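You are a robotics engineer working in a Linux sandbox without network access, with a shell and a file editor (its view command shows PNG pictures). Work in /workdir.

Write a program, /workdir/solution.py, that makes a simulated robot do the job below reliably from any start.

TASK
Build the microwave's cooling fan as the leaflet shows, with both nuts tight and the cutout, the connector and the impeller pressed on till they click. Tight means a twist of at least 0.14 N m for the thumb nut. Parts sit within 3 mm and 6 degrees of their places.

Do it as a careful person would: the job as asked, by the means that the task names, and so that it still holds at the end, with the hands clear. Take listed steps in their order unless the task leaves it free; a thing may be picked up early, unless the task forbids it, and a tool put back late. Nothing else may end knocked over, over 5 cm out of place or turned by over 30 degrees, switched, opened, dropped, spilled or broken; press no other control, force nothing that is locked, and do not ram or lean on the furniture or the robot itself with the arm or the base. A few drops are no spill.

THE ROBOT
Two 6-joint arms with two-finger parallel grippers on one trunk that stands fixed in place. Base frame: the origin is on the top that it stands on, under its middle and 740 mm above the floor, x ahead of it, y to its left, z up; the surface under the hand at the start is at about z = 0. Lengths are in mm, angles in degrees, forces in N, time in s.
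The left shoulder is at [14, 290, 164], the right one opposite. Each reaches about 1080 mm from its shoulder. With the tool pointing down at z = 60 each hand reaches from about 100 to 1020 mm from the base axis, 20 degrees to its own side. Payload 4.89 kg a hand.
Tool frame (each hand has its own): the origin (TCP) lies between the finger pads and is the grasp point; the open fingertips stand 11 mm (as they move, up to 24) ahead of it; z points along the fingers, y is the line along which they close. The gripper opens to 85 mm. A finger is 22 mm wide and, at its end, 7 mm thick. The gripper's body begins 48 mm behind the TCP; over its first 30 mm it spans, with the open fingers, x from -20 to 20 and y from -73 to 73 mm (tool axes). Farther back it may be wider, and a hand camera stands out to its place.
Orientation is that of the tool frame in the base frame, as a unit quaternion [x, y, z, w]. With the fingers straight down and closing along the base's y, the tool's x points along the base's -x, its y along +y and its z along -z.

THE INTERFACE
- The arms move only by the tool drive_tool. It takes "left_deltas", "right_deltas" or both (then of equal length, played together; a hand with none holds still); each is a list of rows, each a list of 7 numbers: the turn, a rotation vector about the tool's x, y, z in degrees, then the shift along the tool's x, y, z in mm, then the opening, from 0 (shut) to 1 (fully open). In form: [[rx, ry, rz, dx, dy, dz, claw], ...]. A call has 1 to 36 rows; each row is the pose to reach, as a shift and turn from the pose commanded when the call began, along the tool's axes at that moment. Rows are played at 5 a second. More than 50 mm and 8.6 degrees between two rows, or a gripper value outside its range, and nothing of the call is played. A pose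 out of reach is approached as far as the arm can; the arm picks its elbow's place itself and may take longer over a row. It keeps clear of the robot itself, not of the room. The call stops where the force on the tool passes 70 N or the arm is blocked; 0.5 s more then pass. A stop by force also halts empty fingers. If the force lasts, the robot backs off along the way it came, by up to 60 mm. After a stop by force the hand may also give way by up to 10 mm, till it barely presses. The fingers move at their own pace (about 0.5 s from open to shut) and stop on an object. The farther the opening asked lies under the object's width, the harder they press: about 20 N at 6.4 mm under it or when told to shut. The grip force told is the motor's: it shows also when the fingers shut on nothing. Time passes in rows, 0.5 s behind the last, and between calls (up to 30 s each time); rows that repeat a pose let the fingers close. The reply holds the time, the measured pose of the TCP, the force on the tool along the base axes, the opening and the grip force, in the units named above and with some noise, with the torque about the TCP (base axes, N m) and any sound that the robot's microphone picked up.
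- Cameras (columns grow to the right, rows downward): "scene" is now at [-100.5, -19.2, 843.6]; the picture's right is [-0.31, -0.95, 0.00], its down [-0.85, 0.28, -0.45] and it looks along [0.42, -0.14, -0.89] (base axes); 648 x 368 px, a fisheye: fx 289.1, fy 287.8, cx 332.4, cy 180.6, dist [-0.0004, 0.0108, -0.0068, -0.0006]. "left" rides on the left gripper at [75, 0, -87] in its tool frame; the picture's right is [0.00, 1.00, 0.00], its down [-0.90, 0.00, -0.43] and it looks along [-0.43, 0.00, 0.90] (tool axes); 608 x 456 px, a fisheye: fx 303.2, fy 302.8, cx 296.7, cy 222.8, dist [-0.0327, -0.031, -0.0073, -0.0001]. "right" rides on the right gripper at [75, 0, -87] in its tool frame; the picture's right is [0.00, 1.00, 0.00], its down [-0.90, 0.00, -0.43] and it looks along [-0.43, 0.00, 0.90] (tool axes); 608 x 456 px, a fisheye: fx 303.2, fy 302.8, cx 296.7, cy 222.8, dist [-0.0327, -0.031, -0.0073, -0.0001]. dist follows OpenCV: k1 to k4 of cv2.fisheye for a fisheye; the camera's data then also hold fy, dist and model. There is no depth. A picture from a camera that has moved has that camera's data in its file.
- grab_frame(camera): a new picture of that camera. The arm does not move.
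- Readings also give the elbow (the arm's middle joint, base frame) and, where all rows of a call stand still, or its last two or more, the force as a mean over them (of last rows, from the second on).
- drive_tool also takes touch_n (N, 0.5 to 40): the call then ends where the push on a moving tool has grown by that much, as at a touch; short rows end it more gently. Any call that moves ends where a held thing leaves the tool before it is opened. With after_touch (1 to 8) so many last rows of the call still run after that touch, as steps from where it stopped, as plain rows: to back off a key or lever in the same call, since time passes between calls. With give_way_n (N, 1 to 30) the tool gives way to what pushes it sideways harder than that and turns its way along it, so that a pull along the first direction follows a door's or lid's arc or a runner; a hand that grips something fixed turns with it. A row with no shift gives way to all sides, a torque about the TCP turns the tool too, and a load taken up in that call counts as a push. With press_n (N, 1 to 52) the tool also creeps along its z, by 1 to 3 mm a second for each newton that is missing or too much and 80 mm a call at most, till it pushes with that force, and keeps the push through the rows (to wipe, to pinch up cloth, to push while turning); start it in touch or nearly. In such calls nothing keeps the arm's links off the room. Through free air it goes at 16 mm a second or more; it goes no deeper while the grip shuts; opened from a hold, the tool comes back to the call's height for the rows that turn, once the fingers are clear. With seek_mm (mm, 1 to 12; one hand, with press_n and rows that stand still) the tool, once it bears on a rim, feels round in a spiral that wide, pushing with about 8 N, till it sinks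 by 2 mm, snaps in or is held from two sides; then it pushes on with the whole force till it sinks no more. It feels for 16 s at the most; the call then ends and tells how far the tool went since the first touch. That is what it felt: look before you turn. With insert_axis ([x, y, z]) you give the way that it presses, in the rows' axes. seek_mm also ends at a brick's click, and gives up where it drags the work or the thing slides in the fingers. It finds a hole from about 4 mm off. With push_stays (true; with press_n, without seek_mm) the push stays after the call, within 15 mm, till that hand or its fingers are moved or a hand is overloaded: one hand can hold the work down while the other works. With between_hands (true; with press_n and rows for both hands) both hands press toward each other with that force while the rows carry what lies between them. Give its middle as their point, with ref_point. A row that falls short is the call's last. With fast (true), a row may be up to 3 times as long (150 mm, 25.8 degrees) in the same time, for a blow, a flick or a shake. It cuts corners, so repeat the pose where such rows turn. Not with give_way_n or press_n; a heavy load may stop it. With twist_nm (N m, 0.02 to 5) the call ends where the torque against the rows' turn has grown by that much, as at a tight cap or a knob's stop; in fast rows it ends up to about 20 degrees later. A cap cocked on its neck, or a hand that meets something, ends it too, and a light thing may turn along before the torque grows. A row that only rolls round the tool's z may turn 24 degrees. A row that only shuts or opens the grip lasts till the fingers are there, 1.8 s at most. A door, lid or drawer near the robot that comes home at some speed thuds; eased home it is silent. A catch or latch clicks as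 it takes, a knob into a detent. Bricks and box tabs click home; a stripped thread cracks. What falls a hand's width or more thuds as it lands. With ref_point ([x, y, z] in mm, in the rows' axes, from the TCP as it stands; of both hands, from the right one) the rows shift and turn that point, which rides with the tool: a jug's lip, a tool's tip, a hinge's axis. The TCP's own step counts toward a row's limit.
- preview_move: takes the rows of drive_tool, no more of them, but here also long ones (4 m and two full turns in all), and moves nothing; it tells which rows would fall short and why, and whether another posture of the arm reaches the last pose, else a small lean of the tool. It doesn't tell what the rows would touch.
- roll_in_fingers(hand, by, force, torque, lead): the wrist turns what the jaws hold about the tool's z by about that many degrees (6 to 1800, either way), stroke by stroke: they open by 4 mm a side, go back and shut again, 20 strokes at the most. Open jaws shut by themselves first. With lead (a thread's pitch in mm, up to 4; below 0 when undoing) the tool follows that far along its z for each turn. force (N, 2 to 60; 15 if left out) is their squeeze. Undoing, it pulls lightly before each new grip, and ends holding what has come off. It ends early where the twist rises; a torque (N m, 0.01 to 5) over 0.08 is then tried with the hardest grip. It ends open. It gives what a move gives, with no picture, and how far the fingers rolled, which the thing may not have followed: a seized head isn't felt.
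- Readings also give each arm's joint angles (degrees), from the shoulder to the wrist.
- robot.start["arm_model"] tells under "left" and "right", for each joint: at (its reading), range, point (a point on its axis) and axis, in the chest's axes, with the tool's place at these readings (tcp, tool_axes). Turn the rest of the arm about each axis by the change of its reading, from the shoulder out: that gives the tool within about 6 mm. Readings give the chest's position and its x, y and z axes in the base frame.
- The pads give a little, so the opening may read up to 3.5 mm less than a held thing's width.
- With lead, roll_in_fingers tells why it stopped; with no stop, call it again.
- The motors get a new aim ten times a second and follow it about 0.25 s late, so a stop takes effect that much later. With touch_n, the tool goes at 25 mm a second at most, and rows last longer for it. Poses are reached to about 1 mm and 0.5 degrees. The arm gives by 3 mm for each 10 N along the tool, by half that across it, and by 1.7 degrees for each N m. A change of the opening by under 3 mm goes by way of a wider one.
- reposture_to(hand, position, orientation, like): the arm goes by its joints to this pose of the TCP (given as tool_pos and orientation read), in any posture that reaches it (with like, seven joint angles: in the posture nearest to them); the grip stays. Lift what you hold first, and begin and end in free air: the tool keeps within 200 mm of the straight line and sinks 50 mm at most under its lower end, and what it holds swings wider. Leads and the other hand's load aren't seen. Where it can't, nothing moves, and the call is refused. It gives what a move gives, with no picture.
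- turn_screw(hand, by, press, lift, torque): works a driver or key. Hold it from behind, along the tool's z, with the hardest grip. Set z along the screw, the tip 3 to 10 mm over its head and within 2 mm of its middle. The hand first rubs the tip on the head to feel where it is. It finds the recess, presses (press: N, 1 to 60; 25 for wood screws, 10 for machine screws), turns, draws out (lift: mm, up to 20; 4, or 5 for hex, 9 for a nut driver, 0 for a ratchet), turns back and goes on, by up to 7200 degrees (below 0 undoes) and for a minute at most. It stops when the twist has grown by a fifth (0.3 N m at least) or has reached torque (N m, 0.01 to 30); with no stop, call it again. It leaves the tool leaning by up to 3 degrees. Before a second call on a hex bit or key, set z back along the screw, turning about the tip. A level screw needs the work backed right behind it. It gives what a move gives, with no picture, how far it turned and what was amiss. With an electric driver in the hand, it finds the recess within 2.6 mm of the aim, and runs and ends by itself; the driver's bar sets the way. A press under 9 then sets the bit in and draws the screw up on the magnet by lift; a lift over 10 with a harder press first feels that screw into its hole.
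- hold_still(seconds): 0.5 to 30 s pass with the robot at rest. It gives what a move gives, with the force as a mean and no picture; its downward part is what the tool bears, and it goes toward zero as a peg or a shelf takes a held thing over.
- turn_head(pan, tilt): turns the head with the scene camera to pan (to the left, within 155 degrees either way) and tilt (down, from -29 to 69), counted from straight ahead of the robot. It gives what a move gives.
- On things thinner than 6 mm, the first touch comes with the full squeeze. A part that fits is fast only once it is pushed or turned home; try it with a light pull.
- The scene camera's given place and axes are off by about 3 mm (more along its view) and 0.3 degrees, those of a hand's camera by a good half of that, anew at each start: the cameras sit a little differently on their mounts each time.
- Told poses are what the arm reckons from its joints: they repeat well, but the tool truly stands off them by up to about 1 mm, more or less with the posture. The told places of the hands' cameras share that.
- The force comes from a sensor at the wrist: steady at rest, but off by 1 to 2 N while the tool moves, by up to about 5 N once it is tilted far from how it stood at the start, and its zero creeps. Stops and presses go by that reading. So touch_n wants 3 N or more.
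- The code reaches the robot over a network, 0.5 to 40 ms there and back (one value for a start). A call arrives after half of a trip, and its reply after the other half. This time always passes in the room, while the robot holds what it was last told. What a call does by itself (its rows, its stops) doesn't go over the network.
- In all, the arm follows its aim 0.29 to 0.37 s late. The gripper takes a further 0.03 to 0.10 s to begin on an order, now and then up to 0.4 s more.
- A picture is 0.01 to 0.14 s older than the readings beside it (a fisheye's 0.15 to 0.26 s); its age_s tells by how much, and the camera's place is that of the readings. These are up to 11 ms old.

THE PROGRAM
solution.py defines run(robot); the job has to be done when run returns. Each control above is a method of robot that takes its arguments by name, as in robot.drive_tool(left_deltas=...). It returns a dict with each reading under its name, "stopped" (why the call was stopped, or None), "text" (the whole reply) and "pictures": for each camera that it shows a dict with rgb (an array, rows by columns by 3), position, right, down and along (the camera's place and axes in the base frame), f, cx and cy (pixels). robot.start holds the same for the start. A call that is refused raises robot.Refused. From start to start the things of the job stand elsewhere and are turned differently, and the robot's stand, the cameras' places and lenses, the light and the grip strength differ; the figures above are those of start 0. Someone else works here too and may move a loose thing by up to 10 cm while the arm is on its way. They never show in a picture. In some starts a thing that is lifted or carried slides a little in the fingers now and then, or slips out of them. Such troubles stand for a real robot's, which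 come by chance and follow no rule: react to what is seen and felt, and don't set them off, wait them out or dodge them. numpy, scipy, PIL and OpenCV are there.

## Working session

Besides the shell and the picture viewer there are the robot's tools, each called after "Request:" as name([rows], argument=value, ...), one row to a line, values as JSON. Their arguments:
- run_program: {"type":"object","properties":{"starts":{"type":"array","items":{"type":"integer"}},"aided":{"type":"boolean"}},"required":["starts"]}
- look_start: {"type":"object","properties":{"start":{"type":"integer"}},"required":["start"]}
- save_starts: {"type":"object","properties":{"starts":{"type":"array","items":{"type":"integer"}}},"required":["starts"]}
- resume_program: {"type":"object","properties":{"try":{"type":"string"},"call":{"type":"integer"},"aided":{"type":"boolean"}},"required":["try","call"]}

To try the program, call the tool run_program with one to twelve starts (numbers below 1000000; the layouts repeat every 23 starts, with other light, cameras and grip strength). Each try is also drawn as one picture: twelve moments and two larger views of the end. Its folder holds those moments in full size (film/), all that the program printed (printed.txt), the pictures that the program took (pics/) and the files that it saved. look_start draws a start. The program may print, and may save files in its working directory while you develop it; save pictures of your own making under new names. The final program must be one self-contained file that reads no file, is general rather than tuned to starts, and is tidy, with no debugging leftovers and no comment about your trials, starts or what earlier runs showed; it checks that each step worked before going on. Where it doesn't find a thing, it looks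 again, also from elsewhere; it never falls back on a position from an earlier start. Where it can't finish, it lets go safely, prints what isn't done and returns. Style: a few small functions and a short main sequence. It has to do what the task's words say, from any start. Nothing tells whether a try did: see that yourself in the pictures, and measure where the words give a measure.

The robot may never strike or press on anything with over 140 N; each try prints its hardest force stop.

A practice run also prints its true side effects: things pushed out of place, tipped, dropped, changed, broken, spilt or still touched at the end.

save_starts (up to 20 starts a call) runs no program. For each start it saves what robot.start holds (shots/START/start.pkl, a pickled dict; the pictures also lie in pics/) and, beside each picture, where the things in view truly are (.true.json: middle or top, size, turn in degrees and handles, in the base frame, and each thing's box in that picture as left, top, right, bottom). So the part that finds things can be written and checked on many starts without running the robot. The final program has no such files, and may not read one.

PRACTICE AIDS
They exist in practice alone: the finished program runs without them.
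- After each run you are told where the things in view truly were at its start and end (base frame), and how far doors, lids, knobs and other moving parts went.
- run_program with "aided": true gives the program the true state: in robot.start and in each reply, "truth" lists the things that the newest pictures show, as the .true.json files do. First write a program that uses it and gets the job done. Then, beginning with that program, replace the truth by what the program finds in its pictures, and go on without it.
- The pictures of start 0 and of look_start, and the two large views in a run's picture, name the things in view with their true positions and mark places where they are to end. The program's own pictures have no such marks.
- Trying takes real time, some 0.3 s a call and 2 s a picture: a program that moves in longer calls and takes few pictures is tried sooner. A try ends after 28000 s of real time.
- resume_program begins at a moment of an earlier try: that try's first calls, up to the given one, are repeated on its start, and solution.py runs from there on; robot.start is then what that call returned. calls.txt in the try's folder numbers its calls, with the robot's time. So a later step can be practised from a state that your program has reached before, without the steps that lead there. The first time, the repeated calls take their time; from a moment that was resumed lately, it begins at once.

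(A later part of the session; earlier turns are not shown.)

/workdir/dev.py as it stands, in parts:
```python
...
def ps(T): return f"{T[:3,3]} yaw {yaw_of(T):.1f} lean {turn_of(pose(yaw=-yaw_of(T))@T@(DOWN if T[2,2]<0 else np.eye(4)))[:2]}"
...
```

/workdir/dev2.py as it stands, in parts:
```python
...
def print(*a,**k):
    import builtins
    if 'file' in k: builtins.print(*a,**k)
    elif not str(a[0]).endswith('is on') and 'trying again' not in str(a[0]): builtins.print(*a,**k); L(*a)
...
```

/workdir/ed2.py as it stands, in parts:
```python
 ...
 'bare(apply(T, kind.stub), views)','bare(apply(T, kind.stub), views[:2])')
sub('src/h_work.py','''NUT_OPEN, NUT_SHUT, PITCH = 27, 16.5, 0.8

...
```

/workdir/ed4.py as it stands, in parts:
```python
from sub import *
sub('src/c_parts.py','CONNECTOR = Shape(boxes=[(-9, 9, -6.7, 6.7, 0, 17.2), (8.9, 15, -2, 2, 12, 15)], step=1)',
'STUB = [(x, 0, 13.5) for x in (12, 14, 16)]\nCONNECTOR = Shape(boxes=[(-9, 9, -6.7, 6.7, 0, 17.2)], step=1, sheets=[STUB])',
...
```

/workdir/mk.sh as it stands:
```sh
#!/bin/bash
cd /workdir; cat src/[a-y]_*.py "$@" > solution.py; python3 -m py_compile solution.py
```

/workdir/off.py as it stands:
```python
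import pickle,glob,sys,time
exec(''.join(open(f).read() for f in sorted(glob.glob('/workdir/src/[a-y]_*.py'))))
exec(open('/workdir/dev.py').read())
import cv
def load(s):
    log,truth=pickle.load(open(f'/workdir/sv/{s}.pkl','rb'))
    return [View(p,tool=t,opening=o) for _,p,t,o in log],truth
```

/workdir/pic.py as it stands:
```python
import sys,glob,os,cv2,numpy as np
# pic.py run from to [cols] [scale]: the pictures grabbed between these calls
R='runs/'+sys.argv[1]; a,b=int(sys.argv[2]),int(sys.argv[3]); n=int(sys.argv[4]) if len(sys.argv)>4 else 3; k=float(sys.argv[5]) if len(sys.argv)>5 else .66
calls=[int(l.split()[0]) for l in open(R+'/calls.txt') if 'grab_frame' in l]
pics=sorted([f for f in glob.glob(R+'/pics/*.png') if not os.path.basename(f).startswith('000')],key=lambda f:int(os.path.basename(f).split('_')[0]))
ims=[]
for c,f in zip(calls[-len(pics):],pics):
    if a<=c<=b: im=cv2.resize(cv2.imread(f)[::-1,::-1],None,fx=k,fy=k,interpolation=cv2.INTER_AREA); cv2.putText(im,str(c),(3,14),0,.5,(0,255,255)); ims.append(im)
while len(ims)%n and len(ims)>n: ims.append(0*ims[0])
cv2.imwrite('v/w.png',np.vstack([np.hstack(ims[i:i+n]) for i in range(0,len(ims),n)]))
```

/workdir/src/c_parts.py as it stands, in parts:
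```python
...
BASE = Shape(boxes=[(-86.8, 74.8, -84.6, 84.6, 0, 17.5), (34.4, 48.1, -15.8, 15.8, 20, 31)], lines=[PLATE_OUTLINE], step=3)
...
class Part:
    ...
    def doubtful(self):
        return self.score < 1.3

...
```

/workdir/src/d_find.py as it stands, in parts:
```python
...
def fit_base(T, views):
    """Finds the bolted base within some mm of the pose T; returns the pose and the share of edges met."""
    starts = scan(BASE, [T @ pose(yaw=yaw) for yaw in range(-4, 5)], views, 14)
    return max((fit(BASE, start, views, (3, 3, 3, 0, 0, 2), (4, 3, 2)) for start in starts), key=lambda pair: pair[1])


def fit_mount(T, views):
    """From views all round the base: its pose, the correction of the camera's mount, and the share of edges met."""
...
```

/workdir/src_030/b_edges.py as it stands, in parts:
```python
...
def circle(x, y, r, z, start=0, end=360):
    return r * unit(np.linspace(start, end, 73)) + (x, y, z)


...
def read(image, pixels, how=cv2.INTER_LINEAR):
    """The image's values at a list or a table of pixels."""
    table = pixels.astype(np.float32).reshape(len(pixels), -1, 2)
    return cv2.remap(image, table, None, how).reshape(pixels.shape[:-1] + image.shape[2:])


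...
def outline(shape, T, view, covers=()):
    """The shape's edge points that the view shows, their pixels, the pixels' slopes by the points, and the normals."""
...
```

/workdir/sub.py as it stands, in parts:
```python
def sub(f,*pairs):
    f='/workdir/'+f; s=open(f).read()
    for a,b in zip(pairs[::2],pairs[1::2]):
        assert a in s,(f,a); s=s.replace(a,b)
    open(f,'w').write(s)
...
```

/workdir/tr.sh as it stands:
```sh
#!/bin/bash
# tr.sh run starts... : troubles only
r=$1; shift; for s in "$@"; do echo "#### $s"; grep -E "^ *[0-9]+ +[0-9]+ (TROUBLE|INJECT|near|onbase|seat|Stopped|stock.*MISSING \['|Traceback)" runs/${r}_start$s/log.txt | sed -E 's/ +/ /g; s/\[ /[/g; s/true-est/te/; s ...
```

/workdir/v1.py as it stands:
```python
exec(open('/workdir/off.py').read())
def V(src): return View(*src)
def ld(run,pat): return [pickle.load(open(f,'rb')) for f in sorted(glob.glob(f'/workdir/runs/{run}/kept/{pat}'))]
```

```bash
cd /workdir && (OMP_NUM_THREADS=1 python3 e9.py 0 5 > v/e9a.txt 2>&1 &) ; OMP_NUM_THREADS=1 python3 e9.py 21 2>&1 | cut -c1-200 | head; sleep 3; cut -c1-200 v/e9a.txt | head; ./mk.sh dev.py dev2.py
```

```text
21 16  | low 1.21 rej [('bush', [205.0, 169.0], 1.25), ('connector', [125.0, 175.0], 0.74)] 73s 290 MB
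0 16  | low 1.36 rej [('bush', [193.0, -267.0], 1.22), ('bush', [299.0, -210.0], 1.17)] 27s 289 MB
5 16  | low 1.37 rej [('bush', [265.0, -413.0], 1.19), ('cutout', [373.0, -323.0], 1.02)] 21s 289 MB
```

Request:
run_program(starts=[43,92,93,94,95,97,100,102,103,111], aided=true)

```text
start 43: the program crashed; ended at 1482 s after 699 calls; force stops 2, the hardest at 82 N; side effects: none; picture: runs/031_start43/film.png
truly, at the start (base frame, mm): stator middle [416.0, -142.0, 22.0], turned 99.0 degrees; rotor middle [209.0, 163.0, 38.0], turned 110.0 degrees; bearing bridge middle [299.0, 40.0, 4.0], turned 95.0 degrees; bronze bush middle [473.0, 105.0, 6.0], turned -85.0 degrees; bearing bridge middle [237.0, 282.0, 4.0], turned 120.0 degrees; bronze bush middle [133.0, -11.0, 6.0], turned -14.0 degrees; nylon spacer middle [480.0, -87.0, 6.0], turned -115.0 degrees; nylon spacer middle [383.0, -170.0, 6.0], turned -18.0 degrees; nylon spacer middle [138.0, 89.0, 6.0], turned 95.0 degrees; fan shroud middle [322.0, -556.0, 52.0], turned 92.0 degrees; thumb nut middle [214.0, 43.0, 8.0], turned 137.0 degrees; thumb nut middle [156.0, -276.0, 8.0], turned -135.0 degrees; thermal cutout middle [176.0, -434.0, 9.0], turned -64.0 degrees; motor connector middle [256.0, -366.0, 9.0], turned -155.0 degrees; impeller middle [190.0, -130.0, 21.0], turned -22.0 degrees; leaflet middle [645.0, 2.0, 133.0], turned -92.0 degrees
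truly, at the end (base frame, mm): stator middle [312.0, -120.0, 50.0], turned -90.0 degrees; rotor middle [295.0, -120.0, 60.0], turned 102.0 degrees; bearing bridge middle [294.0, -120.0, 24.0], turned 90.0 degrees; bronze bush middle [295.0, -120.0, 77.0], turned -90.0 degrees; bearing bridge middle [295.0, -120.0, 72.0], turned -90.0 degrees; nylon spacer middle [294.0, -150.0, 34.0], turned -109.0 degrees; nylon spacer middle [295.0, -150.0, 62.0], turned -87.0 degrees; nylon spacer middle [295.0, -90.0, 34.0], turned 103.0 degrees; nylon spacer middle [295.0, -90.0, 62.0], turned -107.0 degrees; fan shroud middle [322.0, -556.0, 52.0], turned 92.0 degrees; thumb nut middle [295.0, -90.0, 83.0], turned 84.0 degrees; thumb nut middle [295.0, -150.0, 83.0], turned 149.0 degrees; thermal cutout middle [176.0, -434.0, 9.0], turned -64.0 degrees; motor connector middle [403.0, -301.0, 11.0], turned -35.0 degrees; impeller middle [190.0, -130.0, 21.0], turned -22.0 degrees; motor lead middle [405.0, -275.0, 17.0]
Traceback (most recent call last):
  File "solution.py", line 1665, in run
    try: _run(_R[0])
         ~~~~^^^^^^^
  File "solution.py", line 1527, in run
    assemble(bench, steps[0])
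    ~~~~~~~~^^^^^^^^^^^^^^^^^
  File "solution.py", line 1664, in <lambda>
    globals()['assemble']=lambda bench,step:_a(bench,step) if STEPS.index(step)<END else None
                                            ~~^^^^^^^^^^^^
  File "solution.py", line 1593, in g
    r=f(*a,**k)
  File "solution.py", line 1505, in assemble
    if attempt(bench, step, round_):
       ~~~~~~~^^^^^^^^^^^^^^^^^^^^^
  File "solution.py", line 1448, in attempt
    plan = take(bench, parts, [bench.base @ pose(step.seat)], exact=True)
  File "solution.py", line 1226, in take
    pick = inspect(bench, plan) @ plan.pick
           ~~~~~~~^^^^^^^^^^^^^
  File "solution.py", line 1622, in inspect
    try: return _insp(bench,plan)
                ~~~~~^^^^^^^^^^^^
  File "solution.py", line 1191, in inspect
    bench.decoys += [part.middle] * part.doubtful
                    ~~~~~~~~~~~~~~^~~~~~~~~~~~~~~
TypeError: can't multiply sequence by non-int of type 'numpy.bool'

start 92: the program ran to its end; ended at 994 s after 550 calls; force stops 0; side effects: none; picture: runs/031_start92/film.png
truly, at the start (base frame, mm): stator middle [335.0, 60.0, 26.0], turned -101.0 degrees; rotor middle [374.0, 297.0, 38.0], turned 46.0 degrees; bearing bridge middle [135.0, -17.0, 4.0], turned 115.0 degrees; bronze bush middle [250.0, 320.0, 6.0], turned -70.0 degrees; bearing bridge middle [170.0, 198.0, 4.0], turned 7.0 degrees; bronze bush middle [188.0, 252.0, 6.0], turned -122.0 degrees; nylon spacer middle [423.0, -122.0, 6.0], turned 108.0 degrees; nylon spacer middle [454.0, -164.0, 6.0], turned -110.0 degrees; nylon spacer middle [287.0, 343.0, 6.0], turned 120.0 degrees; nylon spacer middle [401.0, -3.0, 6.0], turned 42.0 degrees; fan shroud middle [281.0, -512.0, 52.0], turned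 162.0 degrees; thumb nut middle [193.0, -261.0, 8.0], turned 102.0 degrees; thumb nut middle [303.0, -208.0, 8.0], turned -16.0 degrees; thermal cutout middle [408.0, -317.0, 9.0], turned -118.0 degrees; motor connector middle [408.0, -43.0, 9.0], turned -140.0 degrees; impeller middle [301.0, -343.0, 30.0], turned -107.0 degrees
truly, at the end (base frame, mm): stator middle [312.0, -71.0, 50.0], turned -90.0 degrees; rotor middle [295.0, -70.0, 60.0], turned 38.0 degrees; bearing bridge middle [295.0, -70.0, 72.0], turned 90.0 degrees; bronze bush middle [295.0, -70.0, 77.0], turned -121.0 degrees; fan shroud middle [289.0, -70.0, 72.0], turned -90.0 degrees; thumb nut middle [295.0, -100.0, 83.0], turned -6.0 degrees; motor connector middle [336.0, -82.0, 73.0], turned -90.0 degrees; impeller middle [296.0, -72.0, 106.0], turned -72.0 degrees

start 93: the program ran to its end; ended at 345 s after 192 calls; force stops 0; side effects: none; picture: runs/031_start93/film.png
truly, at the start (base frame, mm): stator middle [186.0, 142.0, 17.0], turned 83.0 degrees; rotor middle [152.0, 27.0, 38.0], turned -126.0 degrees; bearing bridge middle [235.0, 229.0, 4.0], turned 178.0 degrees; bronze bush middle [409.0, -21.0, 6.0], turned -177.0 degrees; bearing bridge middle [119.0, 298.0, 4.0], turned 23.0 degrees; bronze bush middle [209.0, 288.0, 6.0], turned 43.0 degrees; nylon spacer middle [260.0, 319.0, 6.0], turned -24.0 degrees; nylon spacer middle [391.0, 315.0, 6.0], turned -77.0 degrees; nylon spacer middle [471.0, 174.0, 6.0], turned -50.0 degrees; fan shroud middle [255.0, -596.0, 52.0], turned 173.0 degrees; thumb nut middle [156.0, -262.0, 8.0], turned 12.0 degrees; thumb nut middle [441.0, -84.0, 8.0], turned -36.0 degrees; thermal cutout middle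 [271.0, -284.0, 9.0], turned 46.0 degrees; motor connector middle [329.0, -354.0, 9.0], turned 144.0 degrees; impeller middle [227.0, -438.0, 30.0], turned -82.0 degrees; leaflet middle [611.0, -69.0, 133.0], turned -96.0 degrees
truly, at the end (base frame, mm): stator middle [186.0, 142.0, 17.0], turned 83.0 degrees; rotor middle [152.0, 27.0, 38.0], turned -126.0 degrees; bearing bridge middle [235.0, 229.0, 4.0], turned 178.0 degrees; bronze bush middle [409.0, -21.0, 6.0], turned -177.0 degrees; bearing bridge middle [119.0, 298.0, 4.0], turned 23.0 degrees; bronze bush middle [209.0, 288.0, 6.0], turned 43.0 degrees; nylon spacer middle [260.0, 319.0, 6.0], turned -24.0 degrees; nylon spacer middle [391.0, 315.0, 6.0], turned -77.0 degrees; nylon spacer middle [471.0, 174.0, 6.0], turned -50.0 degrees; nylon spacer middle [154.0, -214.0, 6.0], turned -89.0 degrees; fan shroud middle [255.0, -596.0, 52.0], turned 173.0 degrees; thumb nut middle [156.0, -262.0, 8.0], turned 12.0 degrees; thumb nut middle [441.0, -84.0, 8.0], turned -36.0 degrees; thermal cutout middle [271.0, -284.0, 9.0], turned 46.0 degrees; motor connector middle [329.0, -354.0, 9.0], turned 144.0 degrees; impeller middle [227.0, -438.0, 30.0], turned -82.0 degrees
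Stopped: the base was not found. Not done: the lower bridge, the lower bush, the lower left spacer, the lower right spacer, the stator, the rotor, the upper left spacer, the upper right spacer, the upper bridge, the upper bush, the left thumb nut, the right thumb nut, the connector, the cutout, the impeller, the shroud.

start 94: the program crashed; ended at 414 s after 256 calls; force stops 0; side effects: none; picture: runs/031_start94/film.png
truly, at the start (base frame, mm): stator middle [295.0, 414.0, 17.0], turned -34.0 degrees; rotor middle [356.0, 330.0, 38.0], turned 106.0 degrees; bearing bridge middle [115.0, 38.0, 4.0], turned 69.0 degrees; bronze bush middle [497.0, 459.0, 6.0], turned -67.0 degrees; bearing bridge middle [88.0, 302.0, 4.0], turned 165.0 degrees; bronze bush middle [269.0, 257.0, 6.0], turned -141.0 degrees; nylon spacer middle [465.0, 138.0, 6.0], turned 112.0 degrees; nylon spacer middle [156.0, -42.0, 6.0], turned 55.0 degrees; nylon spacer middle [235.0, 293.0, 6.0], turned 148.0 degrees; nylon spacer middle [297.0, 309.0, 6.0], turned -131.0 degrees; fan shroud middle [245.0, -224.0, 51.0], turned -114.0 degrees; thumb nut middle [254.0, -103.0, 8.0], turned -89.0 degrees; thumb nut middle [114.0, 145.0, 8.0], turned -114.0 degrees; thermal cutout middle [410.0, -174.0, 9.0], turned 120.0 degrees; motor connector middle [373.0, -124.0, 9.0], turned 106.0 degrees; impeller middle [423.0, 70.0, 20.0], turned 31.0 degrees
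truly, at the end (base frame, mm): stator middle [313.0, 79.0, 50.0], turned -91.0 degrees; rotor middle [294.0, 80.0, 60.0], turned 107.0 degrees; bearing bridge middle [295.0, 80.0, 24.0], turned 90.0 degrees; bearing bridge middle [88.0, 302.0, 4.0], turned 165.0 degrees; bronze bush middle [269.0, 257.0, 6.0], turned -141.0 degrees; nylon spacer middle [295.0, 110.0, 34.0], turned 42.0 degrees; nylon spacer middle [168.0, 225.0, 6.0], turned 143.0 degrees; nylon spacer middle [295.0, 110.0, 62.0], turned -135.0 degrees; fan shroud middle [245.0, -224.0, 51.0], turned -114.0 degrees; thumb nut middle [114.0, 145.0, 8.0], turned -114.0 degrees; thermal cutout middle [410.0, -174.0, 9.0], turned 120.0 degrees; motor connector middle [373.0, -124.0, 9.0], turned 106.0 degrees; impeller middle [423.0, 70.0, 20.0], turned 31.0 degrees; motor rest middle [416.0, 298.0, 13.0], turned -84.0 degrees; leaflet middle [614.0, 173.0, 133.0], turned -91.0 degrees; motor lead middle [376.0, -74.0, 5.0]
Traceback (most recent call last):
  File "solution.py", line 1665, in run
    try: _run(_R[0])
         ~~~~^^^^^^^
  File "solution.py", line 1527, in run
    assemble(bench, steps[0])
    ~~~~~~~~^^^^^^^^^^^^^^^^^
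  File "solution.py", line 1664, in <lambda>
    globals()['assemble']=lambda bench,step:_a(bench,step) if STEPS.index(step)<END else None
                                            ~~^^^^^^^^^^^^
  File "solution.py", line 1593, in g
    r=f(*a,**k)
  File "solution.py", line 1505, in assemble
    if attempt(bench, step, round_):
       ~~~~~~~^^^^^^^^^^^^^^^^^^^^^
  File "solution.py", line 1448, in attempt
    plan = take(bench, parts, [bench.base @ pose(step.seat)], exact=True)
  File "solution.py", line 1226, in take
    pick = inspect(bench, plan) @ plan.pick
           ~~~~~~~^^^^^^^^^^^^^
  File "solution.py", line 1622, in inspect
    try: return _insp(bench,plan)
                ~~~~~^^^^^^^^^^^^
  File "solution.py", line 1191, in inspect
    bench.decoys += [part.middle] * part.doubtful
                    ~~~~~~~~~~~~~~^~~~~~~~~~~~~~~
TypeError: can't multiply sequence by non-int of type 'numpy.bool'

start 95: the program ran to its end; ended at 990 s after 576 calls; force stops 0; side effects: none; picture: runs/031_start95/film.png
truly, at the start (base frame, mm): stator middle [306.0, 209.0, 19.0], turned 137.0 degrees; rotor middle [419.0, 119.0, 48.0], turned 169.0 degrees; bearing bridge middle [113.0, 284.0, 4.0], turned 85.0 degrees; bronze bush middle [77.0, 47.0, 6.0], turned -138.0 degrees; bearing bridge middle [182.0, 244.0, 4.0], turned 127.0 degrees; bronze bush middle [534.0, 268.0, 6.0], turned -70.0 degrees; nylon spacer middle [146.0, 5.0, 6.0], turned -89.0 degrees; nylon spacer middle [406.0, -19.0, 6.0], turned 9.0 degrees; nylon spacer middle [207.0, 63.0, 6.0], turned -19.0 degrees; nylon spacer middle [406.0, 237.0, 6.0], turned -143.0 degrees; fan shroud middle [190.0, -587.0, 52.0], turned 83.0 degrees; thumb nut middle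 [77.0, -312.0, 8.0], turned 37.0 degrees; thumb nut middle [273.0, -269.0, 8.0], turned 63.0 degrees; thermal cutout middle [139.0, -302.0, 9.0], turned -1.0 degrees; motor connector middle [415.0, -162.0, 9.0], turned -102.0 degrees; impeller middle [441.0, -449.0, 20.0], turned 10.0 degrees
truly, at the end (base frame, mm): stator middle [312.0, -119.0, 50.0], turned -89.0 degrees; rotor middle [295.0, -120.0, 60.0], turned 165.0 degrees; bearing bridge middle [295.0, -120.0, 72.0], turned -90.0 degrees; bronze bush middle [295.0, -120.0, 77.0], turned -65.0 degrees; nylon spacer middle [295.0, -90.0, 62.0], turned 21.0 degrees; nylon spacer middle [295.0, -150.0, 62.0], turned -145.0 degrees; fan shroud middle [298.0, -125.0, 72.0], turned 30.0 degrees; thumb nut middle [295.0, -150.0, 83.0], turned -135.0 degrees; thumb nut middle [295.0, -90.0, 83.0], turned 27.0 degrees; thermal cutout middle [336.0, -107.0, 73.0], turned -90.0 degrees; impeller middle [296.0, -120.0, 106.0], turned 0.0 degrees

start 97: the program ran to its end; ended at 1118 s after 603 calls; force stops 0; side effects: none; picture: runs/031_start97/film.png
truly, at the start (base frame, mm): stator middle [177.0, -76.0, 24.0], turned 151.0 degrees; rotor middle [246.0, 313.0, 38.0], turned 144.0 degrees; bearing bridge middle [256.0, 63.0, 4.0], turned -138.0 degrees; bronze bush middle [465.0, 238.0, 6.0], turned -155.0 degrees; bearing bridge middle [79.0, 288.0, 4.0], turned -133.0 degrees; bronze bush middle [187.0, 38.0, 6.0], turned 176.0 degrees; nylon spacer middle [146.0, 221.0, 6.0], turned -20.0 degrees; nylon spacer middle [225.0, 207.0, 6.0], turned 20.0 degrees; nylon spacer middle [84.0, -76.0, 6.0], turned 38.0 degrees; nylon spacer middle [118.0, 163.0, 6.0], turned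 132.0 degrees; fan shroud middle [416.0, -567.0, 52.0], turned 94.0 degrees; thumb nut middle [100.0, -190.0, 8.0], turned -59.0 degrees; thumb nut middle [266.0, -409.0, 8.0], turned 167.0 degrees; thermal cutout middle [130.0, -313.0, 9.0], turned 159.0 degrees; motor connector middle [373.0, -323.0, 9.0], turned 56.0 degrees; impeller middle [423.0, -398.0, 20.0], turned 144.0 degrees
truly, at the end (base frame, mm): stator middle [312.0, -121.0, 50.0], turned -91.0 degrees; rotor middle [295.0, -120.0, 60.0], turned -142.0 degrees; bearing bridge middle [295.0, -120.0, 24.0], turned -89.0 degrees; bronze bush middle [295.0, -120.0, 77.0], turned -154.0 degrees; bearing bridge middle [295.0, -120.0, 72.0], turned 90.0 degrees; nylon spacer middle [295.0, -90.0, 62.0], turned 117.0 degrees; fan shroud middle [298.0, -115.0, 72.0], turned 150.0 degrees; thumb nut middle [295.0, -90.0, 83.0], turned -162.0 degrees; thermal cutout middle [336.0, -110.0, 73.0], turned 90.0 degrees; motor connector middle [336.0, -133.0, 73.0], turned -90.0 degrees; impeller middle [293.0, -119.0, 106.0], turned 144.0 degrees

start 100: the program crashed; ended at 366 s after 216 calls; force stops 0; side effects: none; picture: runs/031_start100/film.png
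truly, at the start (base frame, mm): stator middle [169.0, 151.0, 17.0], turned -4.0 degrees; rotor middle [333.0, 260.0, 48.0], turned -120.0 degrees; bearing bridge middle [166.0, 64.0, 4.0], turned -2.0 degrees; bronze bush middle [266.0, 368.0, 6.0], turned 21.0 degrees; bearing bridge middle [104.0, 198.0, 4.0], turned 103.0 degrees; bronze bush middle [161.0, 19.0, 6.0], turned 117.0 degrees; nylon spacer middle [177.0, -59.0, 6.0], turned -142.0 degrees; nylon spacer middle [244.0, 213.0, 6.0], turned -12.0 degrees; nylon spacer middle [274.0, 199.0, 6.0], turned 174.0 degrees; nylon spacer middle [504.0, 80.0, 6.0], turned 156.0 degrees; fan shroud middle [230.0, -515.0, 52.0], turned 43.0 degrees; thumb nut middle [85.0, -319.0, 8.0], turned 95.0 degrees; thumb nut middle [136.0, -134.0, 8.0], turned 67.0 degrees; thermal cutout middle [410.0, -405.0, 9.0], turned -27.0 degrees; motor connector middle [351.0, -248.0, 9.0], turned -131.0 degrees; impeller middle [421.0, -26.0, 20.0], turned 95.0 degrees
truly, at the end (base frame, mm): stator middle [313.0, -70.0, 50.0], turned -90.0 degrees; rotor middle [295.0, -70.0, 60.0], turned -120.0 degrees; bronze bush middle [266.0, 368.0, 6.0], turned 21.0 degrees; bearing bridge middle [104.0, 198.0, 4.0], turned 103.0 degrees; nylon spacer middle [171.0, 260.0, 6.0], turned -9.0 degrees; nylon spacer middle [504.0, 80.0, 6.0], turned 156.0 degrees; fan shroud middle [230.0, -515.0, 52.0], turned 43.0 degrees; thumb nut middle [136.0, -134.0, 8.0], turned 67.0 degrees; thermal cutout middle [410.0, -405.0, 9.0], turned -27.0 degrees; motor connector middle [351.0, -248.0, 9.0], turned -131.0 degrees; impeller middle [421.0, -26.0, 20.0], turned 95.0 degrees; motor rest middle [375.0, 197.0, 13.0], turned -97.0 degrees
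Traceback (most recent call last):
  File "solution.py", line 1665, in run
    try: _run(_R[0])
         ~~~~^^^^^^^
  File "solution.py", line 1527, in run
    assemble(bench, steps[0])
    ~~~~~~~~^^^^^^^^^^^^^^^^^
  File "solution.py", line 1664, in <lambda>
    globals()['assemble']=lambda bench,step:_a(bench,step) if STEPS.index(step)<END else None
                                            ~~^^^^^^^^^^^^
  File "solution.py", line 1593, in g
    r=f(*a,**k)
  File "solution.py", line 1505, in assemble
    if attempt(bench, step, round_):
       ~~~~~~~^^^^^^^^^^^^^^^^^^^^^
  File "solution.py", line 1448, in attempt
    plan = take(bench, parts, [bench.base @ pose(step.seat)], exact=True)
  File "solution.py", line 1226, in take
    pick = inspect(bench, plan) @ plan.pick
           ~~~~~~~^^^^^^^^^^^^^
  File "solution.py", line 1622, in inspect
    try: return _insp(bench,plan)
                ~~~~~^^^^^^^^^^^^
  File "solution.py", line 1191, in inspect
    bench.decoys += [part.middle] * part.doubtful
                    ~~~~~~~~~~~~~~^~~~~~~~~~~~~~~
TypeError: can't multiply sequence by non-int of type 'numpy.bool'

start 102: the program ran to its end; ended at 879 s after 516 calls; force stops 0; side effects: none; picture: runs/031_start102/film.png
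truly, at the start (base frame, mm): stator middle [347.0, 118.0, 28.0], turned 136.0 degrees; rotor middle [233.0, 354.0, 15.0], turned 58.0 degrees; bearing bridge middle [146.0, 15.0, 4.0], turned -69.0 degrees; bronze bush middle [244.0, 100.0, 6.0], turned -71.0 degrees; bearing bridge middle [476.0, 81.0, 4.0], turned -169.0 degrees; bronze bush middle [212.0, 147.0, 6.0], turned 137.0 degrees; nylon spacer middle [402.0, 13.0, 6.0], turned -61.0 degrees; nylon spacer middle [148.0, 87.0, 6.0], turned 130.0 degrees; nylon spacer middle [499.0, 169.0, 6.0], turned 148.0 degrees; nylon spacer middle [440.0, 379.0, 6.0], turned 79.0 degrees; fan shroud middle [280.0, -482.0, 52.0], turned 54.0 degrees; thumb nut middle [155.0, -225.0, 8.0], turned -114.0 degrees; thumb nut middle [250.0, -186.0, 8.0], turned 72.0 degrees; thermal cutout middle [437.0, -63.0, 9.0], turned -18.0 degrees; motor connector middle [446.0, -11.0, 9.0], turned -78.0 degrees; impeller middle [441.0, -260.0, 20.0], turned -110.0 degrees
truly, at the end (base frame, mm): stator middle [312.0, -20.0, 50.0], turned -89.0 degrees; rotor middle [295.0, -20.0, 60.0], turned -22.0 degrees; bronze bush middle [295.0, -20.0, 77.0], turned -60.0 degrees; bearing bridge middle [295.0, -20.0, 72.0], turned 91.0 degrees; fan shroud middle [298.0, -15.0, 72.0], turned 150.0 degrees; thumb nut middle [295.0, -50.0, 83.0], turned 168.0 degrees; thumb nut middle [295.0, 10.0, 83.0], turned 33.0 degrees; motor connector middle [336.0, -31.0, 73.0], turned -90.0 degrees; impeller middle [296.0, -22.0, 106.0], turned -72.0 degrees

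start 103: the program ran to its end; ended at 1115 s after 630 calls; force stops 0; side effects: none; picture: runs/031_start103/film.png
truly, at the start (base frame, mm): stator middle [176.0, -31.0, 25.0], turned 109.0 degrees; rotor middle [241.0, 242.0, 38.0], turned -94.0 degrees; bearing bridge middle [42.0, 211.0, 4.0], turned 40.0 degrees; bronze bush middle [222.0, 319.0, 6.0], turned -159.0 degrees; bearing bridge middle [133.0, 24.0, 4.0], turned -97.0 degrees; bronze bush middle [132.0, 301.0, 6.0], turned 13.0 degrees; nylon spacer middle [307.0, 14.0, 6.0], turned -8.0 degrees; nylon spacer middle [409.0, -86.0, 6.0], turned 127.0 degrees; nylon spacer middle [259.0, 95.0, 6.0], turned 23.0 degrees; fan shroud middle [195.0, -549.0, 52.0], turned 35.0 degrees; thumb nut middle [144.0, -183.0, 8.0], turned -143.0 degrees; thumb nut middle [172.0, -323.0, 8.0], turned -104.0 degrees; motor connector middle [282.0, -248.0, 9.0], turned 93.0 degrees; impeller middle [391.0, -99.0, 21.0], turned 158.0 degrees; leaflet middle [638.0, -173.0, 133.0], turned -98.0 degrees; motor rest middle [388.0, 115.0, 13.0], turned -90.0 degrees
truly, at the end (base frame, mm): stator middle [312.0, -121.0, 50.0], turned -90.0 degrees; bearing bridge middle [295.0, -120.0, 72.0], turned -90.0 degrees; fan shroud middle [298.0, -125.0, 72.0], turned 30.0 degrees; thumb nut middle [295.0, -90.0, 83.0], turned 172.0 degrees; thermal cutout middle [336.0, -109.0, 73.0], turned -90.0 degrees; impeller middle [294.0, -119.0, 106.0], turned 118.0 degrees

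start 111: the program crashed; ended at 682 s after 392 calls; force stops 0; side effects: none; picture: runs/031_start111/film.png
truly, at the start (base frame, mm): stator middle [287.0, 269.0, 17.0], turned -48.0 degrees; rotor middle [168.0, 345.0, 38.0], turned 81.0 degrees; bearing bridge middle [250.0, 42.0, 4.0], turned -53.0 degrees; bronze bush middle [140.0, -121.0, 6.0], turned -71.0 degrees; bearing bridge middle [165.0, 59.0, 4.0], turned 88.0 degrees; bronze bush middle [197.0, 306.0, 6.0], turned -29.0 degrees; nylon spacer middle [265.0, -260.0, 6.0], turned 73.0 degrees; nylon spacer middle [499.0, -4.0, 6.0], turned -7.0 degrees; nylon spacer middle [191.0, 183.0, 6.0], turned -178.0 degrees; nylon spacer middle [218.0, 348.0, 6.0], turned 93.0 degrees; fan shroud middle [248.0, -594.0, 52.0], turned 124.0 degrees; thumb nut middle [271.0, -308.0, 8.0], turned -12.0 degrees; thermal cutout middle [192.0, -441.0, 9.0], turned 149.0 degrees; motor connector middle [457.0, -179.0, 9.0], turned 170.0 degrees; impeller middle [391.0, -381.0, 20.0], turned 179.0 degrees; leaflet middle [632.0, -165.0, 133.0], turned -91.0 degrees
truly, at the end (base frame, mm): stator middle [312.0, -120.0, 50.0], turned -89.0 degrees; rotor middle [295.0, -120.0, 60.0], turned -154.0 degrees; bearing bridge middle [295.0, -120.0, 72.0], turned -90.0 degrees; bronze bush middle [295.0, -120.0, 77.0], turned 57.0 degrees; fan shroud middle [248.0, -594.0, 52.0], turned 124.0 degrees; thumb nut middle [96.0, -398.0, 8.0], turned 5.0 degrees; thumb nut middle [295.0, -90.0, 83.0], turned -73.0 degrees; thermal cutout middle [192.0, -441.0, 9.0], turned 149.0 degrees; motor connector middle [457.0, -179.0, 9.0], turned 170.0 degrees; impeller middle [391.0, -381.0, 20.0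], turned 179.0 degrees; peg stand middle [345.0, -400.0, 11.0], turned -98.0 degrees; motor lead middle [413.0, -233.0, 6.0]
Traceback (most recent call last):
  File "solution.py", line 1665, in run
    try: _run(_R[0])
         ~~~~^^^^^^^
  File "solution.py", line 1527, in run
    assemble(bench, steps[0])
    ~~~~~~~~^^^^^^^^^^^^^^^^^
  File "solution.py", line 1664, in <lambda>
    globals()['assemble']=lambda bench,step:_a(bench,step) if STEPS.index(step)<END else None
                                            ~~^^^^^^^^^^^^
  File "solution.py", line 1593, in g
    r=f(*a,**k)
  File "solution.py", line 1505, in assemble
    if attempt(bench, step, round_):
       ~~~~~~~^^^^^^^^^^^^^^^^^^^^^
  File "solution.py", line 1450, in attempt
    return make_way(bench, parts[round_ % len(parts)])
  File "solution.py", line 1282, in make_way
    if not any(move_aside(bench, other) for other in near):
           ~~~^^^^^^^^^^^^^^^^^^^^^^^^^^^^^^^^^^^^^^^^^^^^
  File "solution.py", line 1282, in <genexpr>
    if not any(move_aside(bench, other) for other in near):
               ~~~~~~~~~~^^^^^^^^^^^^^^
  File "solution.py", line 1267, in move_aside
    plan = take(bench, [part], seats, exact=False)
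  File "solution.py", line 1226, in take
    pick = inspect(bench, plan) @ plan.pick
           ~~~~~~~^^^^^^^^^^^^^
  File "solution.py", line 1622, in inspect
    try: return _insp(bench,plan)
                ~~~~~^^^^^^^^^^^^
  File "solution.py", line 1191, in inspect
    bench.decoys += [part.middle] * part.doubtful
                    ~~~~~~~~~~~~~~^~~~~~~~~~~~~~~
TypeError: can't multiply sequence by non-int of type 'numpy.bool'
```

```bash
cd /workdir; python3 - <<'E'
from sub import *
sub('src/c_parts.py','return self.score < 1.3','return bool(self.score < 1.3)')
sub('src/h_work.py','''        bench.decoys += [part.middle] * part.doubtful
''','''        if part.doubtful:
            bench.decoys.append(part.middle)
''')
sub('src/c_parts.py','return bool(self.score < 1.3)','return self.score < 1.3')
E
./tr.sh 031 92 95 97 102 103 94 100 111 | head -40; cut -c1-170 runs/031_start93/log.txt | head; sed -n '/= the connector/,$p' runs/031_start43/log.txt | sed -E 's/ +/ /g; s/\[ /[/g' | cut -c1-200 | head -50
```

```text
#### 92
#### 95
#### 97
 503 910 near [335. -131. 73.] [] TRUTH [([336.0, -133.0, 73.0], 0)]
 515 961 onbase 41s connector [] TRUTH [([336.0, -133.0, 73.0], 0)]
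#### 102
#### 103
 99 196 TROUBLE the bridge has turned in the fingers
 320 550 TROUBLE the bridge has turned in the fingers
 529 966 TROUBLE a cutout has slipped from the fingers
 539 978 near [224. -244. 49.] [('cutout', '[87.6 -251. 0. ] y-102 t0.0', 1.51, 'te [0.4 1. 0.1] tilt 0 dyaw 2')] TRUTH []
#### 94
 256 414 Traceback (most recent call last):
#### 100
 216 366 Traceback (most recent call last):
#### 111
 385 672 TROUBLE the fingers did not get hold of a nut
 392 682 Traceback (most recent call last):
  51    85 cal right True 0.84 [ 294.5 -120.8    0. ] y0 t0.0 [0.1 0.2 5.3] [ 0.   -0.02 -0.03]
  64   112 cal left False 0.44 [ 298.2 -117.3    0. ] y-0 t0.0 [ 1.1 -0.1  7.6] [-0.06  0.05  0.02]
 114   196 cal right True 0.83 [ 294.4 -120.7    0. ] y0 t0.0 [-0.3  0.1  5.3] [-0.01  0.04 -0.01]
 127   222 cal left False 0.44 [ 298.2 -117.3   -0. ] y-0 t0.0 [0.3 0.2 7.4] [-0.02  0.17  0.08]
 178   311 cal right True 0.83 [ 294.6 -120.7    0. ] y0 t0.0 [-1.  -0.7  5.1] [-0.16  0.16  0.05]
 191   337 cal left False 0.45 [ 298.2 -117.1   -0. ] y-0 t0.0 [-0.2  0.7  7.6] [0.1 0.2 0.1]
 191   337 Stopped: the base was not found. Not done: the lower bridge, the lower bush, the lower left spacer, the lower right spacer, the stator, the rotor, the upper le
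 192   345 END
 426 796 ===== the connector
 427 796 plan 0s none
 430 796 PV {"r:robot's body": 3}
 430 796 plan 0s connector 22.6 right w 13 33 [260.8 -372.1 33.6] y-43 t30.0 | [405. -323.5 33.6] y-35 t30.0
 437 806 seen connector [256.3 -366.8 -0. ] y-66 t0.0 d [-0.1 1. -0. ] sh 0.76 0.61 true-est [-0.3 0.8 0.4] tilt 0 dyaw 1
 440 811 shut 13.3 [260.7 -370.9 34.1] y-41 t29.6
 445 818 lower [0.1 -0. 1.3]
 457 835 near [400. -320. 9.] [('connector', '[412.7 -344.7 2.4] y-2 t15.7', 1.36, 'true-est [0. 1.4 0.3] tilt 19 dyaw 0')] TRUTH []
 457 835 setdown connector [412.7 -344.7 2.4] y-2 t15.7
 458 835 plan 0s connector 7.5 right w 13 26 [421. -343.7 32.6] y-2 t15.7 | [336.2 -132.7 95.3] y-0 t0.0
 465 873 seen connector [412.4 -344.6 2.5] y-2 t15.7 d [-0.3 0.1 0.1] sh 0.67 0.59 true-est [0.3 1.3 0.2] tilt 19 dyaw -0
 468 881 shut 12.7 [421.4 -343.2 33.4] y-2 t15.6
 473 887 sight d [-0.1 0.6 -0. ] [-0. 0. 0.1] sh 0.34 base [0.4 0.1] true-est [-1.7 -1.2 1.4] tilt 13 dyaw 0
 476 890 lower [-0. 0.8 7.3]
 477 891 press 7 [-0.1 -0.2 -2.3] [-0.8, 2.2, 2.4] None
 478 903 > the right went: [1.2, 2.6, -4.1] / stopped in row 3 (right hand): sank
 478 903 press 7 [1.3 2.5 -4.2] [1.8, -1.7, 1.7] None
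 479 904 press 15 [0.3 0. -0.5] [-2.4, -3.1, 15.1] None
 480 906 press 22 [0. -0.1 0. ] [-4.6, -4.3, 21.6] None
 481 907 press 26 [-0.2 0.1 -0.1] [-3.3, -6.1, 26.9] None
 481 907 TROUBLE the motor connector has not clicked
 485 912 lower [-0.2 -0.7 3. ]
 497 928 near [414. -344. 10.] [('connector', '[421.3 -359.7 2.1] y124 t13.3', 1.06, 'true-est [0.8 3. 1.5] tilt 102 dyaw 162')] TRUTH []
 509 981 onbase 40s motor connector [] TRUTH []
 509 981 setdown connector [421.3 -359.7 2.1] y124 t13.3
 510 981 plan 0s connector 9.6 right w 13 26 [427.9 -356.9 32.6] y124 t13.3 | [336.2 -132.7 95.3] y-0 t0.0
 517 1023 seen connector#3 [421.2 -358.5 7.2] y35 t31.3 d [-0.1 1.2 5. ] sh 0.64 0.63 true-est [-0.6 1.6 -0.9] tilt 102 dyaw -109
 517 1023 TROUBLE a motor connector lies otherwise than it seemed
 517 1023 plan 0s none
 517 1023 plan 0s none
 518 1023 plan 0s connector#3 11.6 right w 17.5 30.5 [434.7 -355.8 33. ] y35 t18.6 | [458.2 -280.6 29.2] y19 t15.0
 525 1037 seen connector#2 [421.1 -358. 7.2] y36 t31.3 d [-0.1 0.5 0. ] sh 0.58 0.62 true-est [-0.4 1.1 -0.9] tilt 102 dyaw -110
 525 1037 TROUBLE a motor connector lies otherwise than it seemed
 525 1037 plan 0s none
 525 1037 plan 0s none
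 526 1037 plan 0s connector#2 11.6 right w 17.5 30.5 [434.6 -355.4 33. ] y36 t18.8 | [458.2 -280.6 29.2] y19 t15.0
 532 1048 seen connector#2 [420.9 -358. 7.3] y37 t31.3 d [-0.2 0. 0.1] sh 0.59 0.61 true-est [-0.2 1.1 -1. ] tilt 102 dyaw -111
 535 1056 shut 17.9 [434.8 -356. 33.4] y37 t18.5
 540 1063 lower [0.5 -0.3 2. ]
 552 1078 near [460. -280. 7.] [('connector#2', '[460.7 -279.4 -0. ] y4 t0.0', 1.21, 'true-est [1.3 1.4 4.3] tilt 80 dyaw -73')] TRUTH []
 564 1130 onbase 47s motor connector [] TRUTH [([462.0, -278.0, 11.0], 80)]
 564 1130 setdown connector#2 [460.7 -279.4 -0. ] y4 t0.0
 564 1130 plan 0s none
 564 1130 plan 0s none
 565 1130 plan 0s connector#2 4.3 right w 17.5 30.5 [461.7 -279.3 27.2] y4 t0.0 | [461. -359.9 27.2] y9 t0.0
 572 1169 seen connector#2 [460.6 -280.6 4.6] y1 t20.4 d [-0. -1.2 4.6] sh 0.54 0.44 true-est [-0.7 1.4 0.1] tilt 80 dyaw -70
 573 1169 plan 0s connector#2 9.4 right w 17.5 30.5 [469.8 -275.9 29.9] y1 t20.4 | [461. -359.9 27.2] y9 t0.0
 579 1180 seen connector#2 [460.2 -280.5 4.7] y0 t20.4 d [-0.4 0.1 0.1] sh 0.52 0.59 true-est [-0.3 1.3 -0. ] tilt 80 dyaw -69
 582 1188 shut 18.5 [469.7 -275.7 30.2] y0 t20.3
 587 1195 lower [0.6 0.3 0.6]
```

```bash
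cd /workdir && sed -n '/= the right thumb nut/,$p' runs/031_start111/log.txt | sed -E 's/ +/ /g; s/\[ /[/g' | cut -c1-200 | head -12; sed -n '/= the connector/,$p' runs/031_start43/log.txt | grep -n "N;\|force\| N" | cut -c1-220 | head -5; grep -h " cal " runs/03[01]_start*/log.txt runs/028_start*/log.txt | awk '{print $5,$6}' | sort | uniq -c | head -40 | tr '\n' ' '; grep -h " cal " runs/03[01]_start*/log.txt runs/028_start*/log.txt | sed -E 's/.*t0.0 \[(.*)\] \[.*/\1/' | awk '{printf "%s ", $3}'
```

```text
 372 654 ===== the right thumb nut
 372 654 plan 0s none
 373 654 plan 0s nut 25.3 right w 20 33 [60.6 -297.3 26.6] y90 t45.0 | [455.6 -263.5 26.6] y105 t45.0
 380 664 seen nut [60.1 -314.9 -0. ] y0 t0.0 d [-0.4 -0.5 -0. ] sh 0.78 0.83 true-est [-0.1 -0.1 0.5] tilt 0
 383 669 shut 0.0 [60. -297.3 26. ] y90 t45.1
 385 672 TROUBLE the fingers did not get hold of a thumb nut
 385 672 plan 0s none
 386 672 plan 0s nut 30.4 right w 20 33 [60.1 -302.8 33.3] y-90 t45.0 | [463.1 -291.7 33.3] y105 t45.0
 392 682 seen nut [60.1 -314.9 -0. ] y0 t0.0 d [0. 0. 0.] sh 0.08 0.09 true-est [35.9 -83.1 0.5] tilt 0
 392 682 Traceback (most recent call last):
 File "solution.py", line 1665, in run
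 try: _run(_R[0])
15: 477   891 press 7 [-0.1 -0.2 -2.3] [-0.8, 2.2, 2.4] None
17: 478   903 press 7 [ 1.3  2.5 -4.2] [1.8, -1.7, 1.7] None
18: 479   904 press 15 [ 0.3  0.  -0.5] [-2.4, -3.1, 15.1] None
19: 480   906 press 22 [ 0.  -0.1  0. ] [-4.6, -4.3, 21.6] None
20: 481   907 press 26 [-0.2  0.1 -0.1] [-3.3, -6.1, 26.9] None
      2 False 0.44       1 False 0.45       1 True 0.66       2 True 0.67       2 True 0.70       2 True 0.71       2 True 0.72       2 True 0.73       3 True 0.74       4 True 0.75       2 True 0.76       5 True 0.77       3 True 0.78       5 True 0.79       6 True 0.80       3 True 0.81       6 True 0.82       5 True 0.83       4 True 0.84       2 True 0.85       2 True 0.86 2.9 -2.9 -1.5 -1. 3.2 -3.9 3. -1.1 0.1 -2.1 -3.9 0.1 1.2 -5.7 1.1 -4.6 -0.8 0. 1.1 0.9 -2.8 -2.8 -2.1 -1.2 -2.5 -2.2 -2.9 -0.4 0.7 0.4 -2. -2.7 5.3 7.6 5.3 7.4 5.1 7.6 -0. 0.5 -1.3 0.5 -6.4 2.6 3.5 -3.9 -1.4 -0.4 1.6 -0.9 -2. -2.2 3.1 -3.8 3.1 -1.1 -1. 0.1 1.9 -2.2 1.1 -0.7 -3.6 0.8 
```

```bash
cd /workdir && cat > e28.py <<'E'
exec(open('/workdir/v1.py').read())
srcs,B=ld('031_start93','0064_cal.pkl')[0]; vs=[V(s) for s in srcs]
for v in vs: T,s=fit_base(B,[v]); print(ps(T),'%.2f'%s)
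vs=[V(s) for s in srcs]; T,M,s=fit_mount(B,vs); print(ps(T),M[:3,3],s)
ims=[]
for v,s in zip(vs,srcs):
    im=s[0]['rgb'].copy()
    for p in outline(BASE,T,v)[1]: cv2.circle(im,tuple((p*8).astype(int).tolist()),6,(0,255,255),-1,shift=3)
    ims.append(im)
cv2.imwrite('v/w.png',np.vstack([np.hstack(ims[:2]),np.hstack(ims[2:])])[:,:,::-1])
E
python3 e28.py | head
```

```text
[ 298.77 -120.65    5.55] yaw -0.1 lean [-0. -0.] 0.45
[ 294.55 -118.2     7.16] yaw -0.1 lean [-0. -0.] 0.43
[ 295.92 -115.89    2.47] yaw -0.2 lean [-0. -0.] 0.47
[ 302.11 -116.66    7.41] yaw 0.1 lean [-0. -0.] 0.48
[ 298.22 -117.31    0.  ] yaw -0.2 lean [0. 0.] [ 1.09 -0.07  7.61] 0.43928605
```

View /workdir/v/w.png

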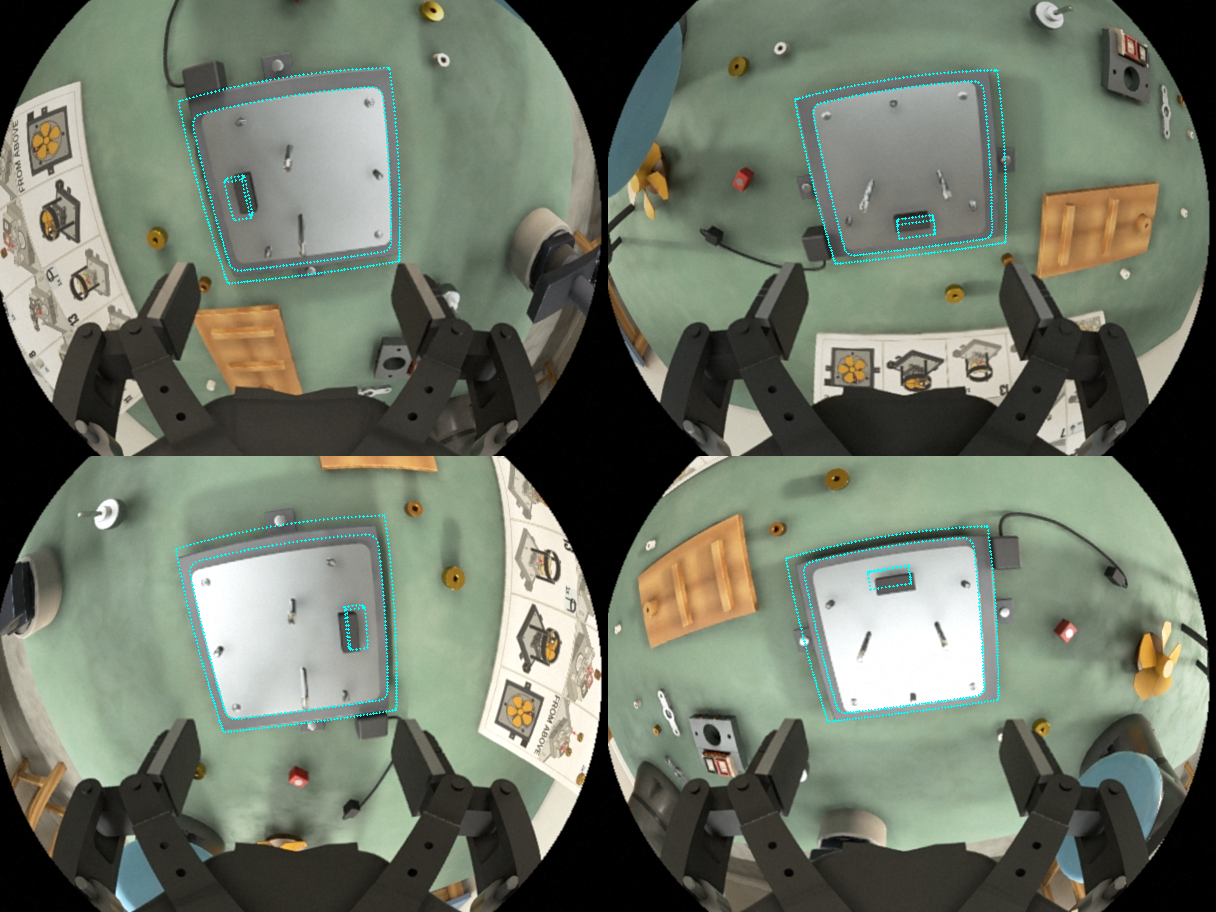

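```bash
cd /workdir && python3 pic.py 031_start111 374 392 2 1.0 | head -3; grep -n "" runs/031_start111/calls.txt | sed -n '380,386p' | cut -c1-260
```

```text
380:380 664.3 s grab_frame
381:381 665.4 s drive_tool
382:382 668.0 s drive_tool
383:383 669.3 s drive_tool
384:384 670.6 s drive_tool
385:385 672.0 s drive_tool
386:386 672.4 s preview_move
```

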